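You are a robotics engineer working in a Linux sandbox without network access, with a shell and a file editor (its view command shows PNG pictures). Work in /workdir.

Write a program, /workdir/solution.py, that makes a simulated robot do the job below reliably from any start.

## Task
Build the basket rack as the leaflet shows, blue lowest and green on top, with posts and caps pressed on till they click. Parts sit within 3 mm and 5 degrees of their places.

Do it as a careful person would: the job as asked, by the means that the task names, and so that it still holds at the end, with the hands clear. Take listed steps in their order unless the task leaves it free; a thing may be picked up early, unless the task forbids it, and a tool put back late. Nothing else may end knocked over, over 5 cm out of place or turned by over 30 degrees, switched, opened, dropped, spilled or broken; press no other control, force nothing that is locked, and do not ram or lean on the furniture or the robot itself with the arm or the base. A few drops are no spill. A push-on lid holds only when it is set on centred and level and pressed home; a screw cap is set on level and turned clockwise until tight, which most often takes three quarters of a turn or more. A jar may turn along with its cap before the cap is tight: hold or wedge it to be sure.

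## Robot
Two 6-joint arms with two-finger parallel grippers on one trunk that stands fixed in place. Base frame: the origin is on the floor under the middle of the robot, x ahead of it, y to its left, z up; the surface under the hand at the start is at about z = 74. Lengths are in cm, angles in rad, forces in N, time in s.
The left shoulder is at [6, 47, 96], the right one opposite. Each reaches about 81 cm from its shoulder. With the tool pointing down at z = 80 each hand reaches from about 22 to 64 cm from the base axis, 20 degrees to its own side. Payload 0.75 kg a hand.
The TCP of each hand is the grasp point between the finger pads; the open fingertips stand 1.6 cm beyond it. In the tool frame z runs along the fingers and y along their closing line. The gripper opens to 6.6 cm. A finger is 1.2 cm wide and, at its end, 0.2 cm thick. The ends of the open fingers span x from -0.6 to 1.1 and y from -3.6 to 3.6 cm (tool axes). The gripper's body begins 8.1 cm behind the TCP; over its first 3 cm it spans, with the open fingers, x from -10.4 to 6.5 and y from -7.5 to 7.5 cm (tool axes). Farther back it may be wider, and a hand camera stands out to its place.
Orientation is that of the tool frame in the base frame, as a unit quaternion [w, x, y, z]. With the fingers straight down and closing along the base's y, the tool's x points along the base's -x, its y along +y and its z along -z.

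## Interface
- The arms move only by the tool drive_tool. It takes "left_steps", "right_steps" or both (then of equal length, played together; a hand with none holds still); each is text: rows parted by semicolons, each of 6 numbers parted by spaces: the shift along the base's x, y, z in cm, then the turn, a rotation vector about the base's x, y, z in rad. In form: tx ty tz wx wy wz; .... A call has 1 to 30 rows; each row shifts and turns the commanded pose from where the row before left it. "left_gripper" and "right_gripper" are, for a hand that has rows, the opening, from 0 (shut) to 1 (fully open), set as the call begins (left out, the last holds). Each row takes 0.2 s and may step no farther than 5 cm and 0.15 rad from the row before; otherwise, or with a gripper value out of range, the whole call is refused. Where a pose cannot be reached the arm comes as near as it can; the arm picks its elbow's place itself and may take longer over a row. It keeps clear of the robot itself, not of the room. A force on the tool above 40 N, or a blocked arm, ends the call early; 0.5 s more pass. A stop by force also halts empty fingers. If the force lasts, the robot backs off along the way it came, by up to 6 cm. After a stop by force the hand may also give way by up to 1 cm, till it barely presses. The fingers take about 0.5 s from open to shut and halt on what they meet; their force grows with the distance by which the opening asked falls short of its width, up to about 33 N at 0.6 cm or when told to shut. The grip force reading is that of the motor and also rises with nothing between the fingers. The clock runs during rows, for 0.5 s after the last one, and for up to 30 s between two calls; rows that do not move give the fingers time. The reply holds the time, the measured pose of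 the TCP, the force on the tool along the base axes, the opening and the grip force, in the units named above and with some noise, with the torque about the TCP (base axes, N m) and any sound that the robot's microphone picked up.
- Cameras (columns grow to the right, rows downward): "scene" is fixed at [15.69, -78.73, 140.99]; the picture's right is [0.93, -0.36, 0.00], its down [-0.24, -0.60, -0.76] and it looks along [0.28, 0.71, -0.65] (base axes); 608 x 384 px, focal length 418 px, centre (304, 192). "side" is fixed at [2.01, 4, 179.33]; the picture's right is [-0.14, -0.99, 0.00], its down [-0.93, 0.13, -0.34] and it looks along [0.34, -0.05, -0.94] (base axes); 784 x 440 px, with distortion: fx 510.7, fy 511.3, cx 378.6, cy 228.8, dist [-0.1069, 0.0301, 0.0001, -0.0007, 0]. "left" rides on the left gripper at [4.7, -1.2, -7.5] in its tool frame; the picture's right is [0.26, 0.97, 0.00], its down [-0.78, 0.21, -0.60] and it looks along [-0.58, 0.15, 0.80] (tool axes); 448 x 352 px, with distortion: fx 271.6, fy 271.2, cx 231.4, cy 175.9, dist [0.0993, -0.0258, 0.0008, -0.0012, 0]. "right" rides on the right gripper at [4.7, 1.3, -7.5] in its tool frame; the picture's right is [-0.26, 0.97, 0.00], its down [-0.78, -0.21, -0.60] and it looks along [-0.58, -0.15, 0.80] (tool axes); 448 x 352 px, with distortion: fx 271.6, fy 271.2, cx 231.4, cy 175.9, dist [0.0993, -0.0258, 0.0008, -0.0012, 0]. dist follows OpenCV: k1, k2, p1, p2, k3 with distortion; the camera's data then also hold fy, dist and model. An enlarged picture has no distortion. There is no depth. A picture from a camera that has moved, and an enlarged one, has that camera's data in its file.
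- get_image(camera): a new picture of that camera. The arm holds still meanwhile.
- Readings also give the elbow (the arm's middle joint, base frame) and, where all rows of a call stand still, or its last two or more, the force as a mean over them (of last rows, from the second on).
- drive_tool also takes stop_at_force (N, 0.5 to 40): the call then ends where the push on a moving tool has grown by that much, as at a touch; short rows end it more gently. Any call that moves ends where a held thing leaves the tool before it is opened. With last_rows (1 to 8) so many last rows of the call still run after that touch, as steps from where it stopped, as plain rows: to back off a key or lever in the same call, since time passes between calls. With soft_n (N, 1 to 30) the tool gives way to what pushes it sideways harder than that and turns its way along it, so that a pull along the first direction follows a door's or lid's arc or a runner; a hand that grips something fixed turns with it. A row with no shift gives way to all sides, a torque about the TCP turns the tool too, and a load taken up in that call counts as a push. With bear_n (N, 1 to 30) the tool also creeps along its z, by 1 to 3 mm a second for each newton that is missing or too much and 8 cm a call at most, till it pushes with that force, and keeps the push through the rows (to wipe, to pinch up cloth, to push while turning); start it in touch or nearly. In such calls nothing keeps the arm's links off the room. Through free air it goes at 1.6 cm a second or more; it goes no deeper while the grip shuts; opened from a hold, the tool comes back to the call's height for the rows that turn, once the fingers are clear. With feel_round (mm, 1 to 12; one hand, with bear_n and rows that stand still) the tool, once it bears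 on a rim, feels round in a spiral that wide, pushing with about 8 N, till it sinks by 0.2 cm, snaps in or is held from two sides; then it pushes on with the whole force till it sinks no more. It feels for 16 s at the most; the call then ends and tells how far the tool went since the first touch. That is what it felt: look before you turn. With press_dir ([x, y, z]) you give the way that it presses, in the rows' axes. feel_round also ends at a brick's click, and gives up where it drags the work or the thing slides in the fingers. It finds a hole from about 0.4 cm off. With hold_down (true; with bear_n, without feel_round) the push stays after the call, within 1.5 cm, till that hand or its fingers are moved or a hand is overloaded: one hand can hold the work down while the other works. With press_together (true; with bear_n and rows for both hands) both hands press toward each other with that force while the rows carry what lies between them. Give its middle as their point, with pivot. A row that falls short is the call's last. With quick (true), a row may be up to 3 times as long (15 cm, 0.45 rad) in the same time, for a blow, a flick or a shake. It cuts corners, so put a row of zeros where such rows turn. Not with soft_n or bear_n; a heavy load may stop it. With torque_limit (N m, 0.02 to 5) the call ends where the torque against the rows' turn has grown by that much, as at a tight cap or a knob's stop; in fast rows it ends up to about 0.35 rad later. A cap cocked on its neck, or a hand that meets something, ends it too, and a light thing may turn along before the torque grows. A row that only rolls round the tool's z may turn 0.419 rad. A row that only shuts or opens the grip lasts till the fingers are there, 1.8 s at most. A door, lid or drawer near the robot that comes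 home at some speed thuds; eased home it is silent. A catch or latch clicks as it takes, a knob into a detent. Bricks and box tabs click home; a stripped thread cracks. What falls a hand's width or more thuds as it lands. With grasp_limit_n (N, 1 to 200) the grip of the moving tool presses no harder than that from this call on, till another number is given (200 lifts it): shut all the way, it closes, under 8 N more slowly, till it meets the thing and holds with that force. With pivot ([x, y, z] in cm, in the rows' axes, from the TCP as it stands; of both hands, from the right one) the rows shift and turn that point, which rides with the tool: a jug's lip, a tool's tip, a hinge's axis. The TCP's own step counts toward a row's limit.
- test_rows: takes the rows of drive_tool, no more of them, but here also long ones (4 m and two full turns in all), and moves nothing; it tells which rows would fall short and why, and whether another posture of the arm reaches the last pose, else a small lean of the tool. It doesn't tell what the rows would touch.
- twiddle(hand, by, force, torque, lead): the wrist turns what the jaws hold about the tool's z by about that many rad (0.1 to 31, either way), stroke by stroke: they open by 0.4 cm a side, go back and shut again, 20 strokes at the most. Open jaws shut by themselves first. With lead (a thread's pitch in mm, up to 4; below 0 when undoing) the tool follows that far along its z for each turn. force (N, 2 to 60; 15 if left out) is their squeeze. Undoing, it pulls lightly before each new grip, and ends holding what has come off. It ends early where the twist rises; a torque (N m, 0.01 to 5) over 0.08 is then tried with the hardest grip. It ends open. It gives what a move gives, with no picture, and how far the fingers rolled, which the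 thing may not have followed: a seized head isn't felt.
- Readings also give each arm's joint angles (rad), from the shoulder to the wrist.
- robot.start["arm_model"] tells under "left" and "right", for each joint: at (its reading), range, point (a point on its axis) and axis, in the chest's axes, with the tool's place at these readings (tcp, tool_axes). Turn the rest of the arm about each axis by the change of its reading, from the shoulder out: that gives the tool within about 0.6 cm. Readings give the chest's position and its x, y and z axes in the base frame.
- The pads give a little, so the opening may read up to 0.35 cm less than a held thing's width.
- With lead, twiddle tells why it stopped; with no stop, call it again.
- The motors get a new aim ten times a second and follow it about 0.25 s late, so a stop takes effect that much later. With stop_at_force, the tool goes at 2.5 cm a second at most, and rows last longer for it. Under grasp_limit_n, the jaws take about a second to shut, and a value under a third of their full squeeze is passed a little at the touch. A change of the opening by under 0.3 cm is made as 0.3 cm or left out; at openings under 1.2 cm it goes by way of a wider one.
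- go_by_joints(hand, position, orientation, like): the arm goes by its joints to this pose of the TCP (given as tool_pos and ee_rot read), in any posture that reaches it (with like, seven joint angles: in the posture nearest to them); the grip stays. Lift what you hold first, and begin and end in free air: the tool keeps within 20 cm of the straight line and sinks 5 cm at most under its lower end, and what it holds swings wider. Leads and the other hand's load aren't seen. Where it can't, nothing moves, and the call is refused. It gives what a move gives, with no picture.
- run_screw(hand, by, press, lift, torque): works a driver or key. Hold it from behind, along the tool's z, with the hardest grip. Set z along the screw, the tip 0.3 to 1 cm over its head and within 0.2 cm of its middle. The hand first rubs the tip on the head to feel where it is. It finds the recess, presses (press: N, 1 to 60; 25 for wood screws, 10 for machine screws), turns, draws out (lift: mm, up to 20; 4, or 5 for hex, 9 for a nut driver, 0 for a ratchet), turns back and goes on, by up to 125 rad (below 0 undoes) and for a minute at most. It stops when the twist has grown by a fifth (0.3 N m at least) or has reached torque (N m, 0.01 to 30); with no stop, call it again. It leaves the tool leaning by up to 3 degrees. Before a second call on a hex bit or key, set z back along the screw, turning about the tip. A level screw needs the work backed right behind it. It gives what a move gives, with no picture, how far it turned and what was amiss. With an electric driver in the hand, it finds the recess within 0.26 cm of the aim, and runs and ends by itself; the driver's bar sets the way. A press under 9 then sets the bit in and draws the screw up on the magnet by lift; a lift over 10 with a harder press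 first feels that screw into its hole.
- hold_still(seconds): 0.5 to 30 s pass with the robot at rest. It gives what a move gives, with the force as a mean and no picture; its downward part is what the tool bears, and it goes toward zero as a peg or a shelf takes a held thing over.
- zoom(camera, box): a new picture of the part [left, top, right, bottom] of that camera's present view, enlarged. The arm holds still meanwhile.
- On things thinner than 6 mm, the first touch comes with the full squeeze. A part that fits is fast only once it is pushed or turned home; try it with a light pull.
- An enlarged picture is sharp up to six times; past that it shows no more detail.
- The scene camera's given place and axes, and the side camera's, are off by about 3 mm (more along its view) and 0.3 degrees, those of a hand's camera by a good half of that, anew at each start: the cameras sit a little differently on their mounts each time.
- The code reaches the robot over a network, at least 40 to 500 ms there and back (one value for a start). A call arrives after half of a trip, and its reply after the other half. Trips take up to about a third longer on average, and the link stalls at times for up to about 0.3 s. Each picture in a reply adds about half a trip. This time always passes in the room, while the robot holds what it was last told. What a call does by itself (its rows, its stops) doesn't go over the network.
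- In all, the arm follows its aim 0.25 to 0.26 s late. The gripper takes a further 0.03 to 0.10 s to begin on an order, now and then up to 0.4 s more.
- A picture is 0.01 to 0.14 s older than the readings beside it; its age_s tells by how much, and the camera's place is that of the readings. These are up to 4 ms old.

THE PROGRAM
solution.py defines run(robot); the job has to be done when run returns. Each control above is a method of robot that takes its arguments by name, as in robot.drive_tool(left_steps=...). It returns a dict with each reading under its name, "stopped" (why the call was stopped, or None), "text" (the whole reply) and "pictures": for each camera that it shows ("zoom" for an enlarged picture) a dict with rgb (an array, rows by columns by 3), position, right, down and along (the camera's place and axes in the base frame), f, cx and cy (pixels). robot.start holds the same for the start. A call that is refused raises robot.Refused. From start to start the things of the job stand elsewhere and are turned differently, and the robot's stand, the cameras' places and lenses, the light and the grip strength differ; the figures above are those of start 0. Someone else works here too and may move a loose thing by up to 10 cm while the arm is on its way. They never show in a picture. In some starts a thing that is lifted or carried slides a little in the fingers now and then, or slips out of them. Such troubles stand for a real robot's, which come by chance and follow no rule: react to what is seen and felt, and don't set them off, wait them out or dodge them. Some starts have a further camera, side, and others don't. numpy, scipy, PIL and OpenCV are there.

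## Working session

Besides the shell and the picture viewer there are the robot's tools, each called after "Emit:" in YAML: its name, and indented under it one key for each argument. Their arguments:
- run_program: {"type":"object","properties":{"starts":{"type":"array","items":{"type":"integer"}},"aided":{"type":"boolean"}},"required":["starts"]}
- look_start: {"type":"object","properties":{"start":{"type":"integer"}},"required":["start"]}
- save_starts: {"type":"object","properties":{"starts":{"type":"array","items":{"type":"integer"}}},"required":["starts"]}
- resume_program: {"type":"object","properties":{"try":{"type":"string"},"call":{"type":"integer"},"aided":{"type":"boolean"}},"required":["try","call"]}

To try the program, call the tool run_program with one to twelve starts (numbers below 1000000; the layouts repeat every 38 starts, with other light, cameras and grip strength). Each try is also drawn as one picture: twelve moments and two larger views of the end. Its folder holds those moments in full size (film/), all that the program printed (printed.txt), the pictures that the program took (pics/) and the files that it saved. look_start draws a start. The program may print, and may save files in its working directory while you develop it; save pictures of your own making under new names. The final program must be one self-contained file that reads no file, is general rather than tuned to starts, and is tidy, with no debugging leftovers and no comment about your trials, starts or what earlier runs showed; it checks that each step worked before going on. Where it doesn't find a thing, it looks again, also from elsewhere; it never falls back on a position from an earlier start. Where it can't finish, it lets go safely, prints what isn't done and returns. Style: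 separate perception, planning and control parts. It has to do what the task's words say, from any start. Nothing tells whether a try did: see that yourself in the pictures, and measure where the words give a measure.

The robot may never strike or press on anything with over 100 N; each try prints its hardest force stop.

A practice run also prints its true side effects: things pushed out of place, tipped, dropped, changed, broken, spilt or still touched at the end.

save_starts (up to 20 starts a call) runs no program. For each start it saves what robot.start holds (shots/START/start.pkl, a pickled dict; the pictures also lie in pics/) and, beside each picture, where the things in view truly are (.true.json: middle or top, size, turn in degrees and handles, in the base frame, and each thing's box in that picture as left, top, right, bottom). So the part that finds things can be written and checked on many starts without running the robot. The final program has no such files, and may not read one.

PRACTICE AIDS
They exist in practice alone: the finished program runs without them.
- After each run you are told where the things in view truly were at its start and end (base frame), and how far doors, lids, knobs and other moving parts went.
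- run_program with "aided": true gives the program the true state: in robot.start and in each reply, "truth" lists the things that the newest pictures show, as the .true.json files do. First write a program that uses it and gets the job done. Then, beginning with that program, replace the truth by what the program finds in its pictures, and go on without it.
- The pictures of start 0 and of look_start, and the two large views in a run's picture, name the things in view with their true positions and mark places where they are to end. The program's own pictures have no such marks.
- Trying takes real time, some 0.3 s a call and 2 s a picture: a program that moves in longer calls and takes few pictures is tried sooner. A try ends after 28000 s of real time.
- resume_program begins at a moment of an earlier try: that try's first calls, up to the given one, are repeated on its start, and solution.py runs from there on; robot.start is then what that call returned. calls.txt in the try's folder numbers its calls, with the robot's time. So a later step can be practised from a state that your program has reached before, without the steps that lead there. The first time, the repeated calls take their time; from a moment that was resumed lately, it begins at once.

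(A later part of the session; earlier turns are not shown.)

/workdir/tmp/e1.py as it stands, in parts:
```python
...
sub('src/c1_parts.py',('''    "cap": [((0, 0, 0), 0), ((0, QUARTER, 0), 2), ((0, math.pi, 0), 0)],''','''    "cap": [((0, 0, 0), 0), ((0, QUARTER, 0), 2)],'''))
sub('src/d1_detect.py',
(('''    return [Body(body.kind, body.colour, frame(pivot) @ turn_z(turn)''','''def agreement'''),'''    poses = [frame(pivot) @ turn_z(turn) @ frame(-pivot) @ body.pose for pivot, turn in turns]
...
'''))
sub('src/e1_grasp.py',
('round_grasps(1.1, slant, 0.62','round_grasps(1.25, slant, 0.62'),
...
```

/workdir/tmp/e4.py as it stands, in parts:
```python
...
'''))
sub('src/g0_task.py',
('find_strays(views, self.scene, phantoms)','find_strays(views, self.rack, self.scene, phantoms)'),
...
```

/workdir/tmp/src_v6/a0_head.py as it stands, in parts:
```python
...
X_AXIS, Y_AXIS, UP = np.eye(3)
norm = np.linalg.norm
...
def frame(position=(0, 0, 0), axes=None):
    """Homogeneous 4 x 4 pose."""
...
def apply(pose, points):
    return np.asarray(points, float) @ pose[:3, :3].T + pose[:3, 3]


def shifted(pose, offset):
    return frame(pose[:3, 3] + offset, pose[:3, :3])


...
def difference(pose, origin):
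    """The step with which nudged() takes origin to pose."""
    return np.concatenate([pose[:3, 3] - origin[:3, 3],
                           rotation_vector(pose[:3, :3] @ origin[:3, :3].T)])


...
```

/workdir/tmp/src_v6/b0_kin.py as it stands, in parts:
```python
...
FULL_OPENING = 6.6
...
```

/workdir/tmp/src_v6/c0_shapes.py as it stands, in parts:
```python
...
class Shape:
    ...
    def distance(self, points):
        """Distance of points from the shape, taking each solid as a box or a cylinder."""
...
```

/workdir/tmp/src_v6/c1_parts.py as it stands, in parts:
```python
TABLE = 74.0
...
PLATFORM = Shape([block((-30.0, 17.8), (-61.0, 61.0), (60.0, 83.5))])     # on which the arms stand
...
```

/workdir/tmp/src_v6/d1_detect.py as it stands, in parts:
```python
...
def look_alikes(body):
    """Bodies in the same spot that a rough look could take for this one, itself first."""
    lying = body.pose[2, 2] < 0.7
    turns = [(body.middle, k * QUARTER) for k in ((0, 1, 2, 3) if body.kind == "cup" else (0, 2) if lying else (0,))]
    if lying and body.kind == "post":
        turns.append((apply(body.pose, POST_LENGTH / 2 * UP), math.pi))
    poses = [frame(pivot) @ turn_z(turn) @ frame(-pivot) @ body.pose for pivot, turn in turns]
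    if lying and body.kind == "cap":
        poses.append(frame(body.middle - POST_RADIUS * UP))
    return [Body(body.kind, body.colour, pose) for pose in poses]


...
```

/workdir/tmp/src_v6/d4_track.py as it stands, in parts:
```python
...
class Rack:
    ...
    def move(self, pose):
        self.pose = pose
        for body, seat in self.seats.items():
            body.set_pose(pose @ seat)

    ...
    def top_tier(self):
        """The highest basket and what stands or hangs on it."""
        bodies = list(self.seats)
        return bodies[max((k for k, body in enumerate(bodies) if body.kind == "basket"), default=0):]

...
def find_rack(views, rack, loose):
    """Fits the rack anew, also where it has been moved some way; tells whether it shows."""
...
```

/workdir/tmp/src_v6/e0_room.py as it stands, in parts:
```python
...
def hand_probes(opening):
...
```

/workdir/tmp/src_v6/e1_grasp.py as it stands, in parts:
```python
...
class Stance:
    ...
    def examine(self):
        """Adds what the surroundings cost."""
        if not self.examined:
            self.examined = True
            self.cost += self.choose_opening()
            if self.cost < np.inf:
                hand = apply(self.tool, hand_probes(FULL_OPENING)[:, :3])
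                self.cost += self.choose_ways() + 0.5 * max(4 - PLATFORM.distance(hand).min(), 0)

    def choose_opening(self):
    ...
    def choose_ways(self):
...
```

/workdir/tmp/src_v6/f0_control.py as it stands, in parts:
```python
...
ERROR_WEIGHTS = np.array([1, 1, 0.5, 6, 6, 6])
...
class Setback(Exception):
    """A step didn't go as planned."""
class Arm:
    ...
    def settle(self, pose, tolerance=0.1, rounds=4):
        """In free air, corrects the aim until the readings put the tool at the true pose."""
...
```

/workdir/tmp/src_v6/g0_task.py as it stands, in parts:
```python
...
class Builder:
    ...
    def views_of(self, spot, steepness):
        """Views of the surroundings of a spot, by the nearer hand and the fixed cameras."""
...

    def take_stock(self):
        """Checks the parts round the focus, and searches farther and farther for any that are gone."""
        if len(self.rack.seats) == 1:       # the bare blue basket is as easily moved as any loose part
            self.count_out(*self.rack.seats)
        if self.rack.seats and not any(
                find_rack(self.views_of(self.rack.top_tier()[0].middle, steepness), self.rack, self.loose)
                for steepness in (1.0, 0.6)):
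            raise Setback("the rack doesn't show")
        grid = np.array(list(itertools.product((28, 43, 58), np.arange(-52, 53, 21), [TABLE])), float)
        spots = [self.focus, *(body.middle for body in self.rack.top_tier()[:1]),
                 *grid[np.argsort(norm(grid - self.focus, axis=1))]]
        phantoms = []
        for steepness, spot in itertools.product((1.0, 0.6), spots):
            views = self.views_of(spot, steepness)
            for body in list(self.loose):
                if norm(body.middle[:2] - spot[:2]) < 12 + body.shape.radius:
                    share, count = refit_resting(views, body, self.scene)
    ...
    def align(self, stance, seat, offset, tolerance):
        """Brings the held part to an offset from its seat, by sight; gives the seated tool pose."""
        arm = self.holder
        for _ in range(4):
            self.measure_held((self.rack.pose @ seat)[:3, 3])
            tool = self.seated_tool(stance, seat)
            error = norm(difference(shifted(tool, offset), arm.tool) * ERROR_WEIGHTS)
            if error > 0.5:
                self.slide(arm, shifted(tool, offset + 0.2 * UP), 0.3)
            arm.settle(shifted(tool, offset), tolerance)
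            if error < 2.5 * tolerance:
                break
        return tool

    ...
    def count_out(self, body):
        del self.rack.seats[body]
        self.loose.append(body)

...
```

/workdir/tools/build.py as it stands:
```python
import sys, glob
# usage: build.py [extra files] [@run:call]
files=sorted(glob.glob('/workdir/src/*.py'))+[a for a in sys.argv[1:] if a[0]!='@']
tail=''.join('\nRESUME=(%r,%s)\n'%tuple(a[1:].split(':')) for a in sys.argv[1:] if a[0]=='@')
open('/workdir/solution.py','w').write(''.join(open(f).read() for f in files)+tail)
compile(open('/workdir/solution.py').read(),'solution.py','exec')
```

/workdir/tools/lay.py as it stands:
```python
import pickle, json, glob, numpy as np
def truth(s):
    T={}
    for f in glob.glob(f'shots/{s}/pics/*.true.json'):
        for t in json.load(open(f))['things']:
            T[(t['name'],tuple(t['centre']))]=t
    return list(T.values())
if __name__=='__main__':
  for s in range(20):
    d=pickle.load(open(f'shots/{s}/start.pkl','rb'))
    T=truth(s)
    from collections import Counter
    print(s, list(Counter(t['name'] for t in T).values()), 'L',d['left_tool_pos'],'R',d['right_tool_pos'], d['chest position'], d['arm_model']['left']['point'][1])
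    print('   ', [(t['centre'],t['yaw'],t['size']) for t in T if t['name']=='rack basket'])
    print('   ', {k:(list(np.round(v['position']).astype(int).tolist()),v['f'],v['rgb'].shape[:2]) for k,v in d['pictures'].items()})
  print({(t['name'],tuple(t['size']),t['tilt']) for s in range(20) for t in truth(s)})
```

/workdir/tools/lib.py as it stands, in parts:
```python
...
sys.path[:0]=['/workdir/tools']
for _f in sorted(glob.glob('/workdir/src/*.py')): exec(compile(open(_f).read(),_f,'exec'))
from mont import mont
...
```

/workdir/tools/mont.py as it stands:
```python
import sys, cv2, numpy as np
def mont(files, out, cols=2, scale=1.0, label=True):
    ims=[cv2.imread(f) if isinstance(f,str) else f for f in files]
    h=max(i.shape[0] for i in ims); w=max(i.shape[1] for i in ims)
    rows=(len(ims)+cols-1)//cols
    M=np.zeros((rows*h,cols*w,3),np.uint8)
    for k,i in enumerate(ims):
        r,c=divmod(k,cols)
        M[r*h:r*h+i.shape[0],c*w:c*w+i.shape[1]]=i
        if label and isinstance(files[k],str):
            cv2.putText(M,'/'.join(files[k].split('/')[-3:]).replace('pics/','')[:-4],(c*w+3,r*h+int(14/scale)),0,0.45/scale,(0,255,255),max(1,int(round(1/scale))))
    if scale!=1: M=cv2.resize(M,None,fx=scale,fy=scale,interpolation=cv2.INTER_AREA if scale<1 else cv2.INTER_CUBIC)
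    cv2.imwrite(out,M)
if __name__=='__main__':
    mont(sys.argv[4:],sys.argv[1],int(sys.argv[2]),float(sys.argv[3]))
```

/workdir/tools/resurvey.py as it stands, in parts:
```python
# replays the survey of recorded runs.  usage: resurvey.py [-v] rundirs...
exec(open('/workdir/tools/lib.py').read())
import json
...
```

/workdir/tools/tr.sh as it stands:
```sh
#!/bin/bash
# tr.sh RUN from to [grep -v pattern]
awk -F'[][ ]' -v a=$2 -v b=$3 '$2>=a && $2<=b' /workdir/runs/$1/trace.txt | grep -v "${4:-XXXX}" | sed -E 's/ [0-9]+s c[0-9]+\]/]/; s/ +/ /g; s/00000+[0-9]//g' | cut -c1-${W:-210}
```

```bash
cd /workdir; cat > tmp/e.py <<'E'
import sys; sys.path.insert(0,'tools'); from ed import sub
sub('src/d1_detect.py',
("""    if lying and body.kind == "cap":
        poses.append(""","""    if lying and body.kind == "post":
        poses += [pose @ frame(slip * UP) for pose in poses[:2] for slip in (-3.0, -1.5, 1.5, 3.0)]
    if lying and body.kind == "cap":
        poses.append("""))
sub('src/e1_grasp.py',
("""                hand = apply(self.tool, hand_probes(FULL_OPENING)[:, :3])
                self.cost += self.choose_ways() + 0.5 * max(4 - PLATFORM.distance(hand).min(), 0)
""","""                self.cost += self.choose_ways() + self.platform_cost()

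    def platform_cost(self):
        \"\"\"The robot takes no aim inside its own platform, and a press needs one well below the hand.\"\"\"
        hand = apply(self.tool, hand_probes(FULL_OPENING)[:, :3])
        cost = 0.5 * max(4 - PLATFORM.distance(hand).min(), 0)
        if self.kind == "post" and self.part_pose[2, 3] > TABLE + 3:
            cost += 3 * max(-PLATFORM.distance(hand - 4 * UP).min(), 0)
        return cost
"""))
sub('src/g0_task.py',
(("    def take_stock(self):","        grid = np.array("),'''    def check_rack(self):
        """Fits the rack anew. A bare blue basket that has left the site counts as loose again."""
        site = self.rack.pose
        shows = any(find_rack(self.views_of(self.rack.top_tier()[0].middle, steepness), self.rack, self.loose)
                    for steepness in (1.0, 0.6))
        if len(self.rack.seats) == 1 and not (shows and norm(difference(self.rack.pose, site) * ERROR_WEIGHTS) < 2):
            self.count_out(*self.rack.seats)
            self.rack.move(site)
        elif not shows:
            raise Setback("the rack doesn't show")

    def take_stock(self):
        """Checks the parts round the focus, and searches farther and farther for any that are gone."""
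        if self.rack.seats:
            self.check_rack()
'''),
("""            arm.settle(shifted(tool, offset), tolerance)
""","""            arm.settle(shifted(tool, offset), tolerance)
            if norm(difference(shifted(tool, offset), arm.tool)[:3]) > 1.2:
                raise Setback(f"something is in the {self.held.kind}'s way")
"""))
E
python tmp/e.py; nproc; (python tools/resurvey.py runs/019_start5[0-3] > tmp/o1 & python tools/resurvey.py runs/019_start5[4-7] > tmp/o2 & python tools/resurvey.py runs/019_start[78]* > tmp/o3 & wait); cat tmp/o1 tmp/o2 tmp/o3; cat tools/many.sh
```

```text
2
019_start50 6.6s 18 turned ['post(30,-24)', 'post(33,-18)'] postponed 0 dropped [] not found [] [] maxerr 0.36
019_start51 7.7s 17 turned [] postponed 0 dropped ['post(76,-53)', 'cap(36,33)', 'cap(28,41)', 'post(79,-55)', 'cap(78,-60)'] not found ['divider(23,-2)'] [('divider', 'yellow')] maxerr 0.18
019_start52 7.0s 18 turned [] postponed 0 dropped [] not found [] [] maxerr 0.57
019_start53 7.3s 18 turned [] postponed 0 dropped ['post(20,-62)'] not found [] [] maxerr 0.29
019_start54 7.0s 18 turned ['post(31,-33)', 'post(35,-38)'] postponed 0 dropped [] not found [] [] maxerr 0.50
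019_start55 9.0s 18 turned [] postponed 0 dropped ['post(19,-8)', 'post(19,38)', 'post(19,-44)', 'post(19,-50)', 'post(80,-56)', 'cap(18,-20)'] not found [] [] maxerr 0.43
019_start56 9.3s 18 turned ['post(26,-34)', 'post(29,-39)'] postponed 0 dropped ['post(77,-56)', 'post(80,-59)', 'post(78,-46)', 'cap(77,-41)', 'post(18,-44)', 'post(18,-32)'] not found [] [] maxerr 0.19
019_start57 6.9s 18 turned [] postponed 0 dropped ['post(78,-58)', 'post(19,-44)', 'post(19,-51)', 'post(67,13)'] not found [] [] maxerr 0.29
019_start76 6.4s 18 turned [] postponed 0 dropped ['post(80,-55)'] not found [] [] maxerr 0.31
019_start77 8.8s 18 turned [] postponed 0 dropped ['post(80,2)', 'post(78,-54)', 'post(82,-51)', 'post(80,-47)', 'post(67,9)'] not found [] [] maxerr 0.57
019_start78 6.5s 18 turned [] postponed 0 dropped [] not found [] [] maxerr 0.23
019_start85 7.1s 18 turned [] postponed 0 dropped ['post(52,-35)', 'post(62,31)', 'cap(25,-68)'] not found [] [] maxerr 0.38
#!/bin/bash
# many.sh from to out
seq $1 $2 | xargs -P2 -I{} sh -c 'timeout 240 python /workdir/tools/dry.py {} || echo {} TIMEOUT' > $3
```

```bash
cd /workdir; sed 's#/workdir/src/#/workdir/tmp/src_v6/#' tools/lib.py > tmp/lib6.py; sed 's#/workdir/tools/lib.py#/workdir/tmp/lib6.py#' tools/resurvey.py > tmp/resurvey6.py; (python tmp/resurvey6.py runs/019_start5[01] > tmp/o1 & python tmp/resurvey6.py runs/019_start54 > tmp/o2; wait); cat tmp/o1 tmp/o2; W=130 tools/tr.sh 019_start51 0 135 "watch True\|strays \[\]\|nudge" | head -50
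```

```text
019_start50 2.9s 18 turned ['post(30,-24)', 'post(33,-18)'] postponed 0 dropped [] not found [] [] maxerr 0.38
019_start51 3.3s 17 turned [] postponed 0 dropped ['cap(36,34)', 'cap(28,41)', 'post(18,-46)', 'post(79,-55)', 'cap(77,-60)', 'cap(77,-52)'] not found ['divider(23,-2)'] [('divider', 'yellow')] maxerr 0.19
019_start54 2.9s 18 turned ['post(31,-33)', 'post(35,-38)'] postponed 0 dropped [] not found [] [] maxerr 0.49
[42] take_stock
[42] views_of [43. 0. 74.] 1.00
[46] strays [divider(22.7,-1.5,76.0)]
[46] views_of [22.66 -1.52 75.98] 0.60
[51] survey 18 green(57.7,-38.0,76.8) blue(49.5,-3.9,76.8) pink(48.4,26.5,76.8) post(33.1,-54.5,75.0) cup(34.2,-26.7,76.5) cup(33.
[51] set_base
[51] make_room
[51] set_aside post(34.8,11.5,75.0)
[51] PLAN {('cap', 4): np.str_('low'), ('cup', 2): 'low', ('basket', 1): 'low', ('post', 24): 'hover'}
[51] pick T[0.9 left w2.1 sk0.0 <post(34.8,11.5,75.0) 0.0 p[35. 12. 76.] z[ 0. -0. -1.] q[-0.9 0.7 1.7 -0. 0.8 -0.1] o3.9> -> <1 0
[56] check_on post(34.7,11.6,75.0)
[60] SETBACK in pick a basket seems to have been moved
[60] PRINT Setback: a basket seems to have been moved
[60] free_hands
[65] take_stock
[65] views_of [48.35 26.46 76.85] 1.00
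[70] refit pink(48.4,26.5,76.8) [0.00 458]
[70] strays [pink(56.3,21.6,76.8)]
[70] views_of [56.32 21.63 76.85] 0.60
[74] set_base
[74] make_room
[74] set_aside post(34.7,11.6,75.0)
[74] pick T[1.2 left w2.1 sk0.0 <post(34.7,11.6,75.0) 0.5 p[34. 12. 76.] z[ 0.2 -0.2 -1. ] q[-0.9 0.5 1.9 0.1 0.5 -0.2] o3.9> -> <
[78] check_on post(34.7,11.5,75.0)
[86] grip 1.96
[87] set_down <0 0.2 p[44. 29. 76.] z[-0. -0.2 -1. ] q[-0.3 0.5 1.9 -0.4 0.6 1.6] o3.9>
[94] lower 0.02
[95] grip 3.96
[99] check_on post(43.3,29.2,75.0)
[99] set_aside post(34.6,-1.0,75.0)
[99] pick T[2.4 right w2.1 sk0.0 <post(34.6,-1.0,75.0) 1.7 p[35. -1. 76.] z[-0.2 -0.1 -1. ] q[ 1. 1.1 0.7 0.1 1.5 -2.6] o3.9> -> <
[104] check_on post(34.6,-1.0,75.0)
[113] grip 1.96
[114] set_down <3 0.2 p[ 42. -24. 76.] z[-0.1 0.2 -1. ] q[ 0.5 0.6 1.8 0.3 0.8 -1.9] o3.9>
[121] lower -0.03
[122] grip 3.96
[126] check_on post(42.0,-23.6,75.0)
[126] set_aside pink(56.3,21.6,76.8)
[126] PRINT Setback: a basket can't be taken off the site
[126] free_hands
[130] take_stock
[130] views_of [56.33 21.64 76.85] 1.00
[135] set_base
[135] make_room
[135] set_aside post(29.0,-12.1,75.0)
[135] pick T[2.4 right w2.1 sk0.0 <post(29.0,-12.1,75.0) 0.0 p[ 29. -12. 76.] z[-0.2 -0.3 -0.9] q[ 1. 0.8 1.5 -0. 1.2 -0.1] o3.9> 
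```

```bash
cd /workdir; W=200 tools/tr.sh 019_start55 985 1075 "watch True\|strays \[\]\|REPLY None" | head -70; W=220 tools/tr.sh 019_start57 232 268 "watch True\|strays \[\]" | head -30
```

```text
[986] fit_held [0.92 0.93] scene:0.99/84 right:0.84/83 left:0.93/98 side:0.91/56 slid [ 0.2 0.9 -0.3 -7.2 -0. 4.9] rack [ 1. 0.6 -1.1 -0.7]
[986] seated_tool err mm/mrad [-1.8 -1.1 74.2 -3.1 -6.2 -7.6]
[991] fit_held [0.84 0.94] scene:0.98/86 right:0.71/151 left:0.83/100 side:0.96/78 slid [ 0. 0.1 -0.5 -0.3 1.1 -0.2] rack [-0.2 0.1 0.3 0.6]
[991] seated_tool err mm/mrad [ -4.1 -13.2 60. 3.4 -5.7 5.5]
[993] nudge [ 0.1 -0.1 -0.7 2. -1.1 0.2] F0 [1. 1. 4.]
[997] fit_held [0.87 0.92] scene:0.99/107 right:0.62/104 left:0.89/54 side:1.00/85 slid [ 0. 0.1 0.3 5.7 -0.5 0.6] rack [-0.1 -0.6 0.2 0. ]
[997] seated_tool err mm/mrad [-2.7 -7.1 19.2 9.1 -0.7 0.3]
[1001] fit_held [0.85 0.91] scene:1.00/107 right:0.57/103 left:0.85/53 side:0.99/85 slid [ 0.1 -0. -0.2 -1.9 -0.3 -1.6] rack [ 0.1 0.2 -0.1 0.1]
[1001] seated_tool err mm/mrad [-2.8 -7.2 18.6 6.4 0.8 2.1]
[1003] nudge [ 0.3 0. -0.1 -1.2 -0.9 0.4] F0 [2. 1. 3.]
[1007] fit_held [0.87 0.94] scene:0.98/103 right:0.70/105 left:0.84/67 side:0.99/84 slid [-0.1 0. 0.2 1.6 -0.4 1.8] rack [ 0.3 -0.2 0.2 -0.2]
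[1007] seated_tool err mm/mrad [-1.3 -0.4 17.7 0.9 0.4 0.7]
[1008] nudge [ 0.2 -0.5 -1.7 -6.1 -3.2 -3. ] F0 [-5. -5. -3.]
[1009] nudge [ 0.5 -0.2 -0.3 -4.8 -3.4 3.7] F0 [-7. -6. -4.]
[1010] nudge [-1. 0.1 -0.5 -2.3 6.1 2.8] F0 [-0. -0. 1.]
[1011] nudge [ 1.7 -0.1 1.7 -2.6 -5.4 3.8] F0 [-7. -7. -4.]
[1012] nudge [ 1.2 0.7 1.5 0.7 0.6 -0.9] F0 [1. 1. 3.]
[1013] nudge [ 0.2 -0.1 -3.7 0.3 3.6 -1.5] F0 [9. 9. 3.]
[1014] nudge [-0.4 0.1 0.9 0.9 3.7 -0.5] F0 [8. 8. 3.]
[1014] lower 0.09
[1018] fit_held [0.85 0.90] scene:0.96/111 right:0.58/105 left:0.88/52 side:1.00/87 slid [ 0. -0. -0.3 -0. -0.9 -0.2] rack [-0.2 -0.1 0.3 0.4]
[1018] seated_tool err mm/mrad [-1.3 0. 8.6 1.2 1. -0.5]
[1019] nudge [ 0.8 0.1 -1.1 2.5 -6.8 -4.1] F0 [8. 9. 2.]
[1019] lower -0.11
[1020] nudge [ 0.6 0. 3.8 2.6 -7. 1.1] F0 [-1. -1. -5.]
[1021] nudge [ 0.2 0.2 -0.1 5.9 -7.3 1. ] F0 [9. 9. 2.]
[1022] nudge [-1.5 0.2 0.8 2.6 3.2 1.2] F0 [-4. -3. -0.]
[1022] lower 0.08
[1023] grip 2.08
[1024] inspect cup(38.4,-11.7,99.2) [11.4 0. 22.7]
[1028] fit_seated [0.89 0.91] scene:0.97/151 right:0.78/152 left:0.98/65 side:0.88/113 slid [-2.2 0.2 0.5 21.8 -9. 1.9] rack [-1.1 0. 0.1 0.4]
[1033] fit_seated [0.97 0.95] scene:0.99/149 right:0.99/148 left:1.00/65 side:0.93/113 slid [-2.2 0.2 0.4 28.4 -8.5 2.6] rack [ 0. 0.1 0.2 -0.1]
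[1038] fit_seated [0.97 0.93] scene:0.99/149 right:0.96/122 left:1.00/65 side:0.92/108 slid [-2.2 0.3 0.4 28.2 -9.7 2.1] rack [ 0.2 -0.1 -0.1 -0.3]
[1038] SETBACK in inspect the cup doesn't sit in its seat
[1038] PRINT Setback: the cup doesn't sit in its seat
[1038] free_hands
[1042] take_stock
[1042] views_of [40.51 -0.51 99.92] 1.00
[1047] views_of [ 38.29 -11.68 99.28] 1.00
[1051] mount
[1051] pick T[0.2 right w0.2 sk0.0 <cup(38.1,-11.6,99.3) 0.1 p[ 38. -14. 101.] z[ 0. 0. -1.] q[0.8 0.3 1.3 0. 1.5 1. ] o2.05> -> <0 0.1 p[ 38. -14. 101.] z[ 0. 0. -1.] q[0.8 0.3 1.3 0. 1.5 1. ] o2.05>
[1055] check_on cup(38.1,-11.7,99.3)
[1061] nudge [0.5 0.9 1.1 1.3 2.4 0.2] F0 [9. 8. 3.]
[1062] grip 0.19
[1063] seat_held <0 0.1 p[ 38. -14. 101.] z[ 0. 0. -1.] q[0.8 0.3 1.3 0. 1.5 1. ] o2.05> [11.4 0. 22.7]
[1069] fit_held [0.95 0.94] scene:0.96/83 right:0.94/144 left:0.94/87 side:0.94/63 slid [ 0.1 0.1 0. 4.7 -2.6 -0.7] rack [ 0.3 1.1 -1. 0.6]
[1069] seated_tool err mm/mrad [-1. -0.5 71. -3.7 4.5 2.1]
[1074] fit_held [0.92 0.94] scene:0.95/84 right:0.94/136 left:0.82/104 side:0.96/80 slid [ 0. 0. 0.3 -5.4 -1.5 1.3] rack [ 0.2 -0.1 0.2 -0.1]
[1074] seated_tool err mm/mrad [ -2.7 -14. 57.9 2.7 -1.5 4.4]
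[232] nudge [ 0.6 0.4 -0.3 3.9 -0.7 2.2] F0 [-4. 4. 4.]
[232] lower -0.03
[233] nudge [ 0.1 -1.1 0.7 -6.8 -0.5 -2.3] F0 [-4. 4. 5.]
[233] lower 0.07
[234] nudge [-0.1 -0.3 0.8 -7.6 -4.3 0.6] F6 [-0. 1. 9.]
[235] nudge [-0. -0.3 0.8 -6.8 2.1 4.1] F10 [ 2. 1. 13.]
[236] nudge [ 0.1 -0.2 0.9 -6.8 3.1 5.9] F14 [ 1. -0. 17.]
[237] REPLY None ['heard: snap']
[237] nudge [ 0.1 -0.1 0.3 -3.6 4.3 7.3] F18 [ 1. -2. 18.]
[238] nudge [-0.1 -0.1 0. -0.4 0.8 1.1] F0 [ 2. -1. 6.]
[238] press clicks 2
[239] grip 3.85
[240] mount
[240] make_room
[240] pick T[0.1 left w0.3 sk0.0 <pink(54.3,35.0,76.8) 0.1 p[47. 38. 77.] z[ 0. 0. -1.] q[-0.2 0.5 1.8 0. 0.8 1.1] o2.1> -> <0 0.0 p[30. 5. 89.] z[ 0. 0. -1.] q[-1.1 0.5 1.4 0. 1.2 0.3] o2.1>]
[244] check_on pink(54.4,35.0,76.8)
[250] nudge [-1.1 -0.4 -1.8 -0.7 1.5 0.3] F0 [-7. 2. 2.]
[251] nudge [-0.8 -0.4 -1.3 -0.3 3.3 -1.5] F0 [-8. 1. 1.]
[252] grip 0.26
[253] REPLY stopped in row 6 (left hand): the held thing left the tool; the commanded pose is now the measured one ['stopped in row 6 (left hand): the held thing left the tool; the commanded pose is now the measured one'
[253] SETBACK in pick the left arm was stopped: stopped in row 6 (left hand): the held thing left the tool; the commanded pose is now the measured one
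[253] PRINT Setback: the left arm was stopped: stopped in row 6 (left hand): the held thing left the tool; the commanded pose is now the measured one
[253] free_hands
[257] take_stock
[257] views_of [37.28 1.74 76.87] 1.00
[261] views_of [54.35 35.01 76.85] 1.00
[265] mount
[265] pick T[0.1 left w0.3 sk0.0 <pink(53.9,35.3,76.8) 0.1 p[47. 38. 77.] z[ 0. 0. -1.] q[-0.2 0.5 1.8 0. 0.8 1.2] o2.1> -> <0 0.0 p[30. 4. 89.] z[ 0. 0. -1.] q[-1.1 0.5 1.4 0. 1.2 0.3] o2.1>]
```

```bash
cd /workdir; python tools/build.py exp/debug.py exp/trouble.py && python tools/smoke.py | tail -2; rm -rf tmp/src_v7; cp -r src tmp/src_v7; time timeout 560 tools/many.sh 0 19 tmp/dry_a.txt; cut -c1-150 tmp/dry_a.txt
```

```text
[4 0s c0] PRINT Setback: the right arm refused: stub
undefined: set()
0 ok 12s cpu, 296s travel site(36,3); 0A divider(33,8)>48,47; 0A post(38,1)>38,28; 1A post(29,-13)>52,-48; 1G cup(33,22)>39,41
1 ok 19s cpu, 292s travel site(38,0); 0A divider(31,11)>44,-30; 0A cap(37,-10)>44,-37; 1G cap(29,-9)>44,-43; 2A post(35,-18)>48,-48; post(24,27) l 5.4
2 ok 10s cpu, 277s travel site(34,-6); 0A divider(32,-12)>45,-31; 0A post(42,-13)>50,-38; 0A post(38,6)>46,34
3 ok 11s cpu, 315s travel site(36,2); 0A divider(34,-0)>48,-42; 0A post(34,11)>40,29; 0A cap(41,4)>44,-24
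4 ok 12s cpu, 309s travel site(34,2); 0A divider(34,12)>48,41; 0A post(44,10)>38,32; 0A post(31,3)>40,47; 0A post(37,-7)>50,-24; 0A cap(41,0)>50,47
5 ok 13s cpu, 289s travel site(34,0); 0A divider(33,7)>44,-38; 0A cup(30,-11)>36,-32; post(68,22) l 5.4(2.7+0.1); 3G post(68,22)>45,31; 3G post(60,-23
6 ok 12s cpu, 308s travel site(36,-2); 0A post(39,1)>48,42; 0A post(39,-14)>38,-24; 0A post(30,-12)>40,-48; 0A cap(42,-8)>50,-37; divider(67,-8) r 7.2
7 ok 16s cpu, 281s travel site(36,0); 0A post(35,13)>48,44; 0A post(27,4)>46,-36; divider(23,-10) r 4.1(4.1+0.0); 1A divider(23,-10)>48,-43; 1G post(5
8 ok 13s cpu, 283s travel site(38,2); 0A divider(39,6)>45,-30; 0A cap(43,0)>48,-20; 2A post(33,15)>44,28
10 ok 23s cpu, 299s travel site(36,-2); 0A divider(42,1)>34,-26; 0A cup(34,-3)>33,-19; 0A post(39,-15)>42,32; 0A cap(31,7)>42,22; 1A post(45,11)>56,42
9 ok 28s cpu, 307s travel site(38,2); post(23,-8) r 5.8(2.9+0.1); 1A post(23,-8)>38,-34; 1G divider(25,17)>48,48; 1G post(38,17)>32,29; post(24,31) l 
11 ok 12s cpu, 297s travel site(36,-3); 0A cup(31,-3)>45,-32; 0A post(40,2)>48,-40; 0A cap(42,-5)>45,-25; 0A cap(44,8)>48,44; 1A divider(37,10)>56,44
12 ok 12s cpu, 302s travel site(36,0); 0A divider(31,2)>45,-36; 0A cup(41,-5)>51,-46; 0A cap(42,9)>46,24; 1A post(36,16)>37,20; post(55,-4) r 5.3(2.5+
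13 ok 14s cpu, 301s travel site(38,0); 0A post(30,-12)>45,-31; 0A post(35,12)>48,42; 0A post(35,-1)>45,-52; divider(23,-2) l 3.7(3.5+0.2); 1G divider(
14 ok 17s cpu, 303s travel site(38,0); 0A post(38,-5)>44,-30; 0A post(31,4)>45,30; 0A post(36,13)>38,42; 0A post(45,-3)>46,-38; post(62,-4) r 6.7(1.1+
15 ok 10s cpu, 268s travel site(36,0); 0A divider(35,-9)>44,-28; 0A post(36,-1)>48,44; 0A cap(28,2)>40,32
16 ok 17s cpu, 248s travel site(36,3); 0A divider(30,-1)>45,-36; 0A post(38,-3)>39,-25; post(60,14) l 4.6(1.9+0.1); 3G post(60,14)>44,28
17 ok 19s cpu, 311s travel site(40,0); 0A cap(35,7)>40,28; 1A post(30,-11)>48,-40; 1G divider(27,9)>46,40; 1G cap(28,-2)>40,34; 3G post(26,-18)>46,-40
18 ok 14s cpu, 277s travel site(36,-2); 0A cup(30,8)>38,44; 0A cap(39,-12)>48,-37; 0A cap(37,4)>34,-25; 1A post(32,16)>36,18; post(65,-10) r 9.8(1.6+0
19 ok 13s cpu, 267s travel site(38,0); 0A post(35,-6)>48,-43; 0A cap(31,7)>44,28; 1G divider(30,-12)>56,-44
real	2m32.535s
user	4m57.881s
sys	0m1.103s
```

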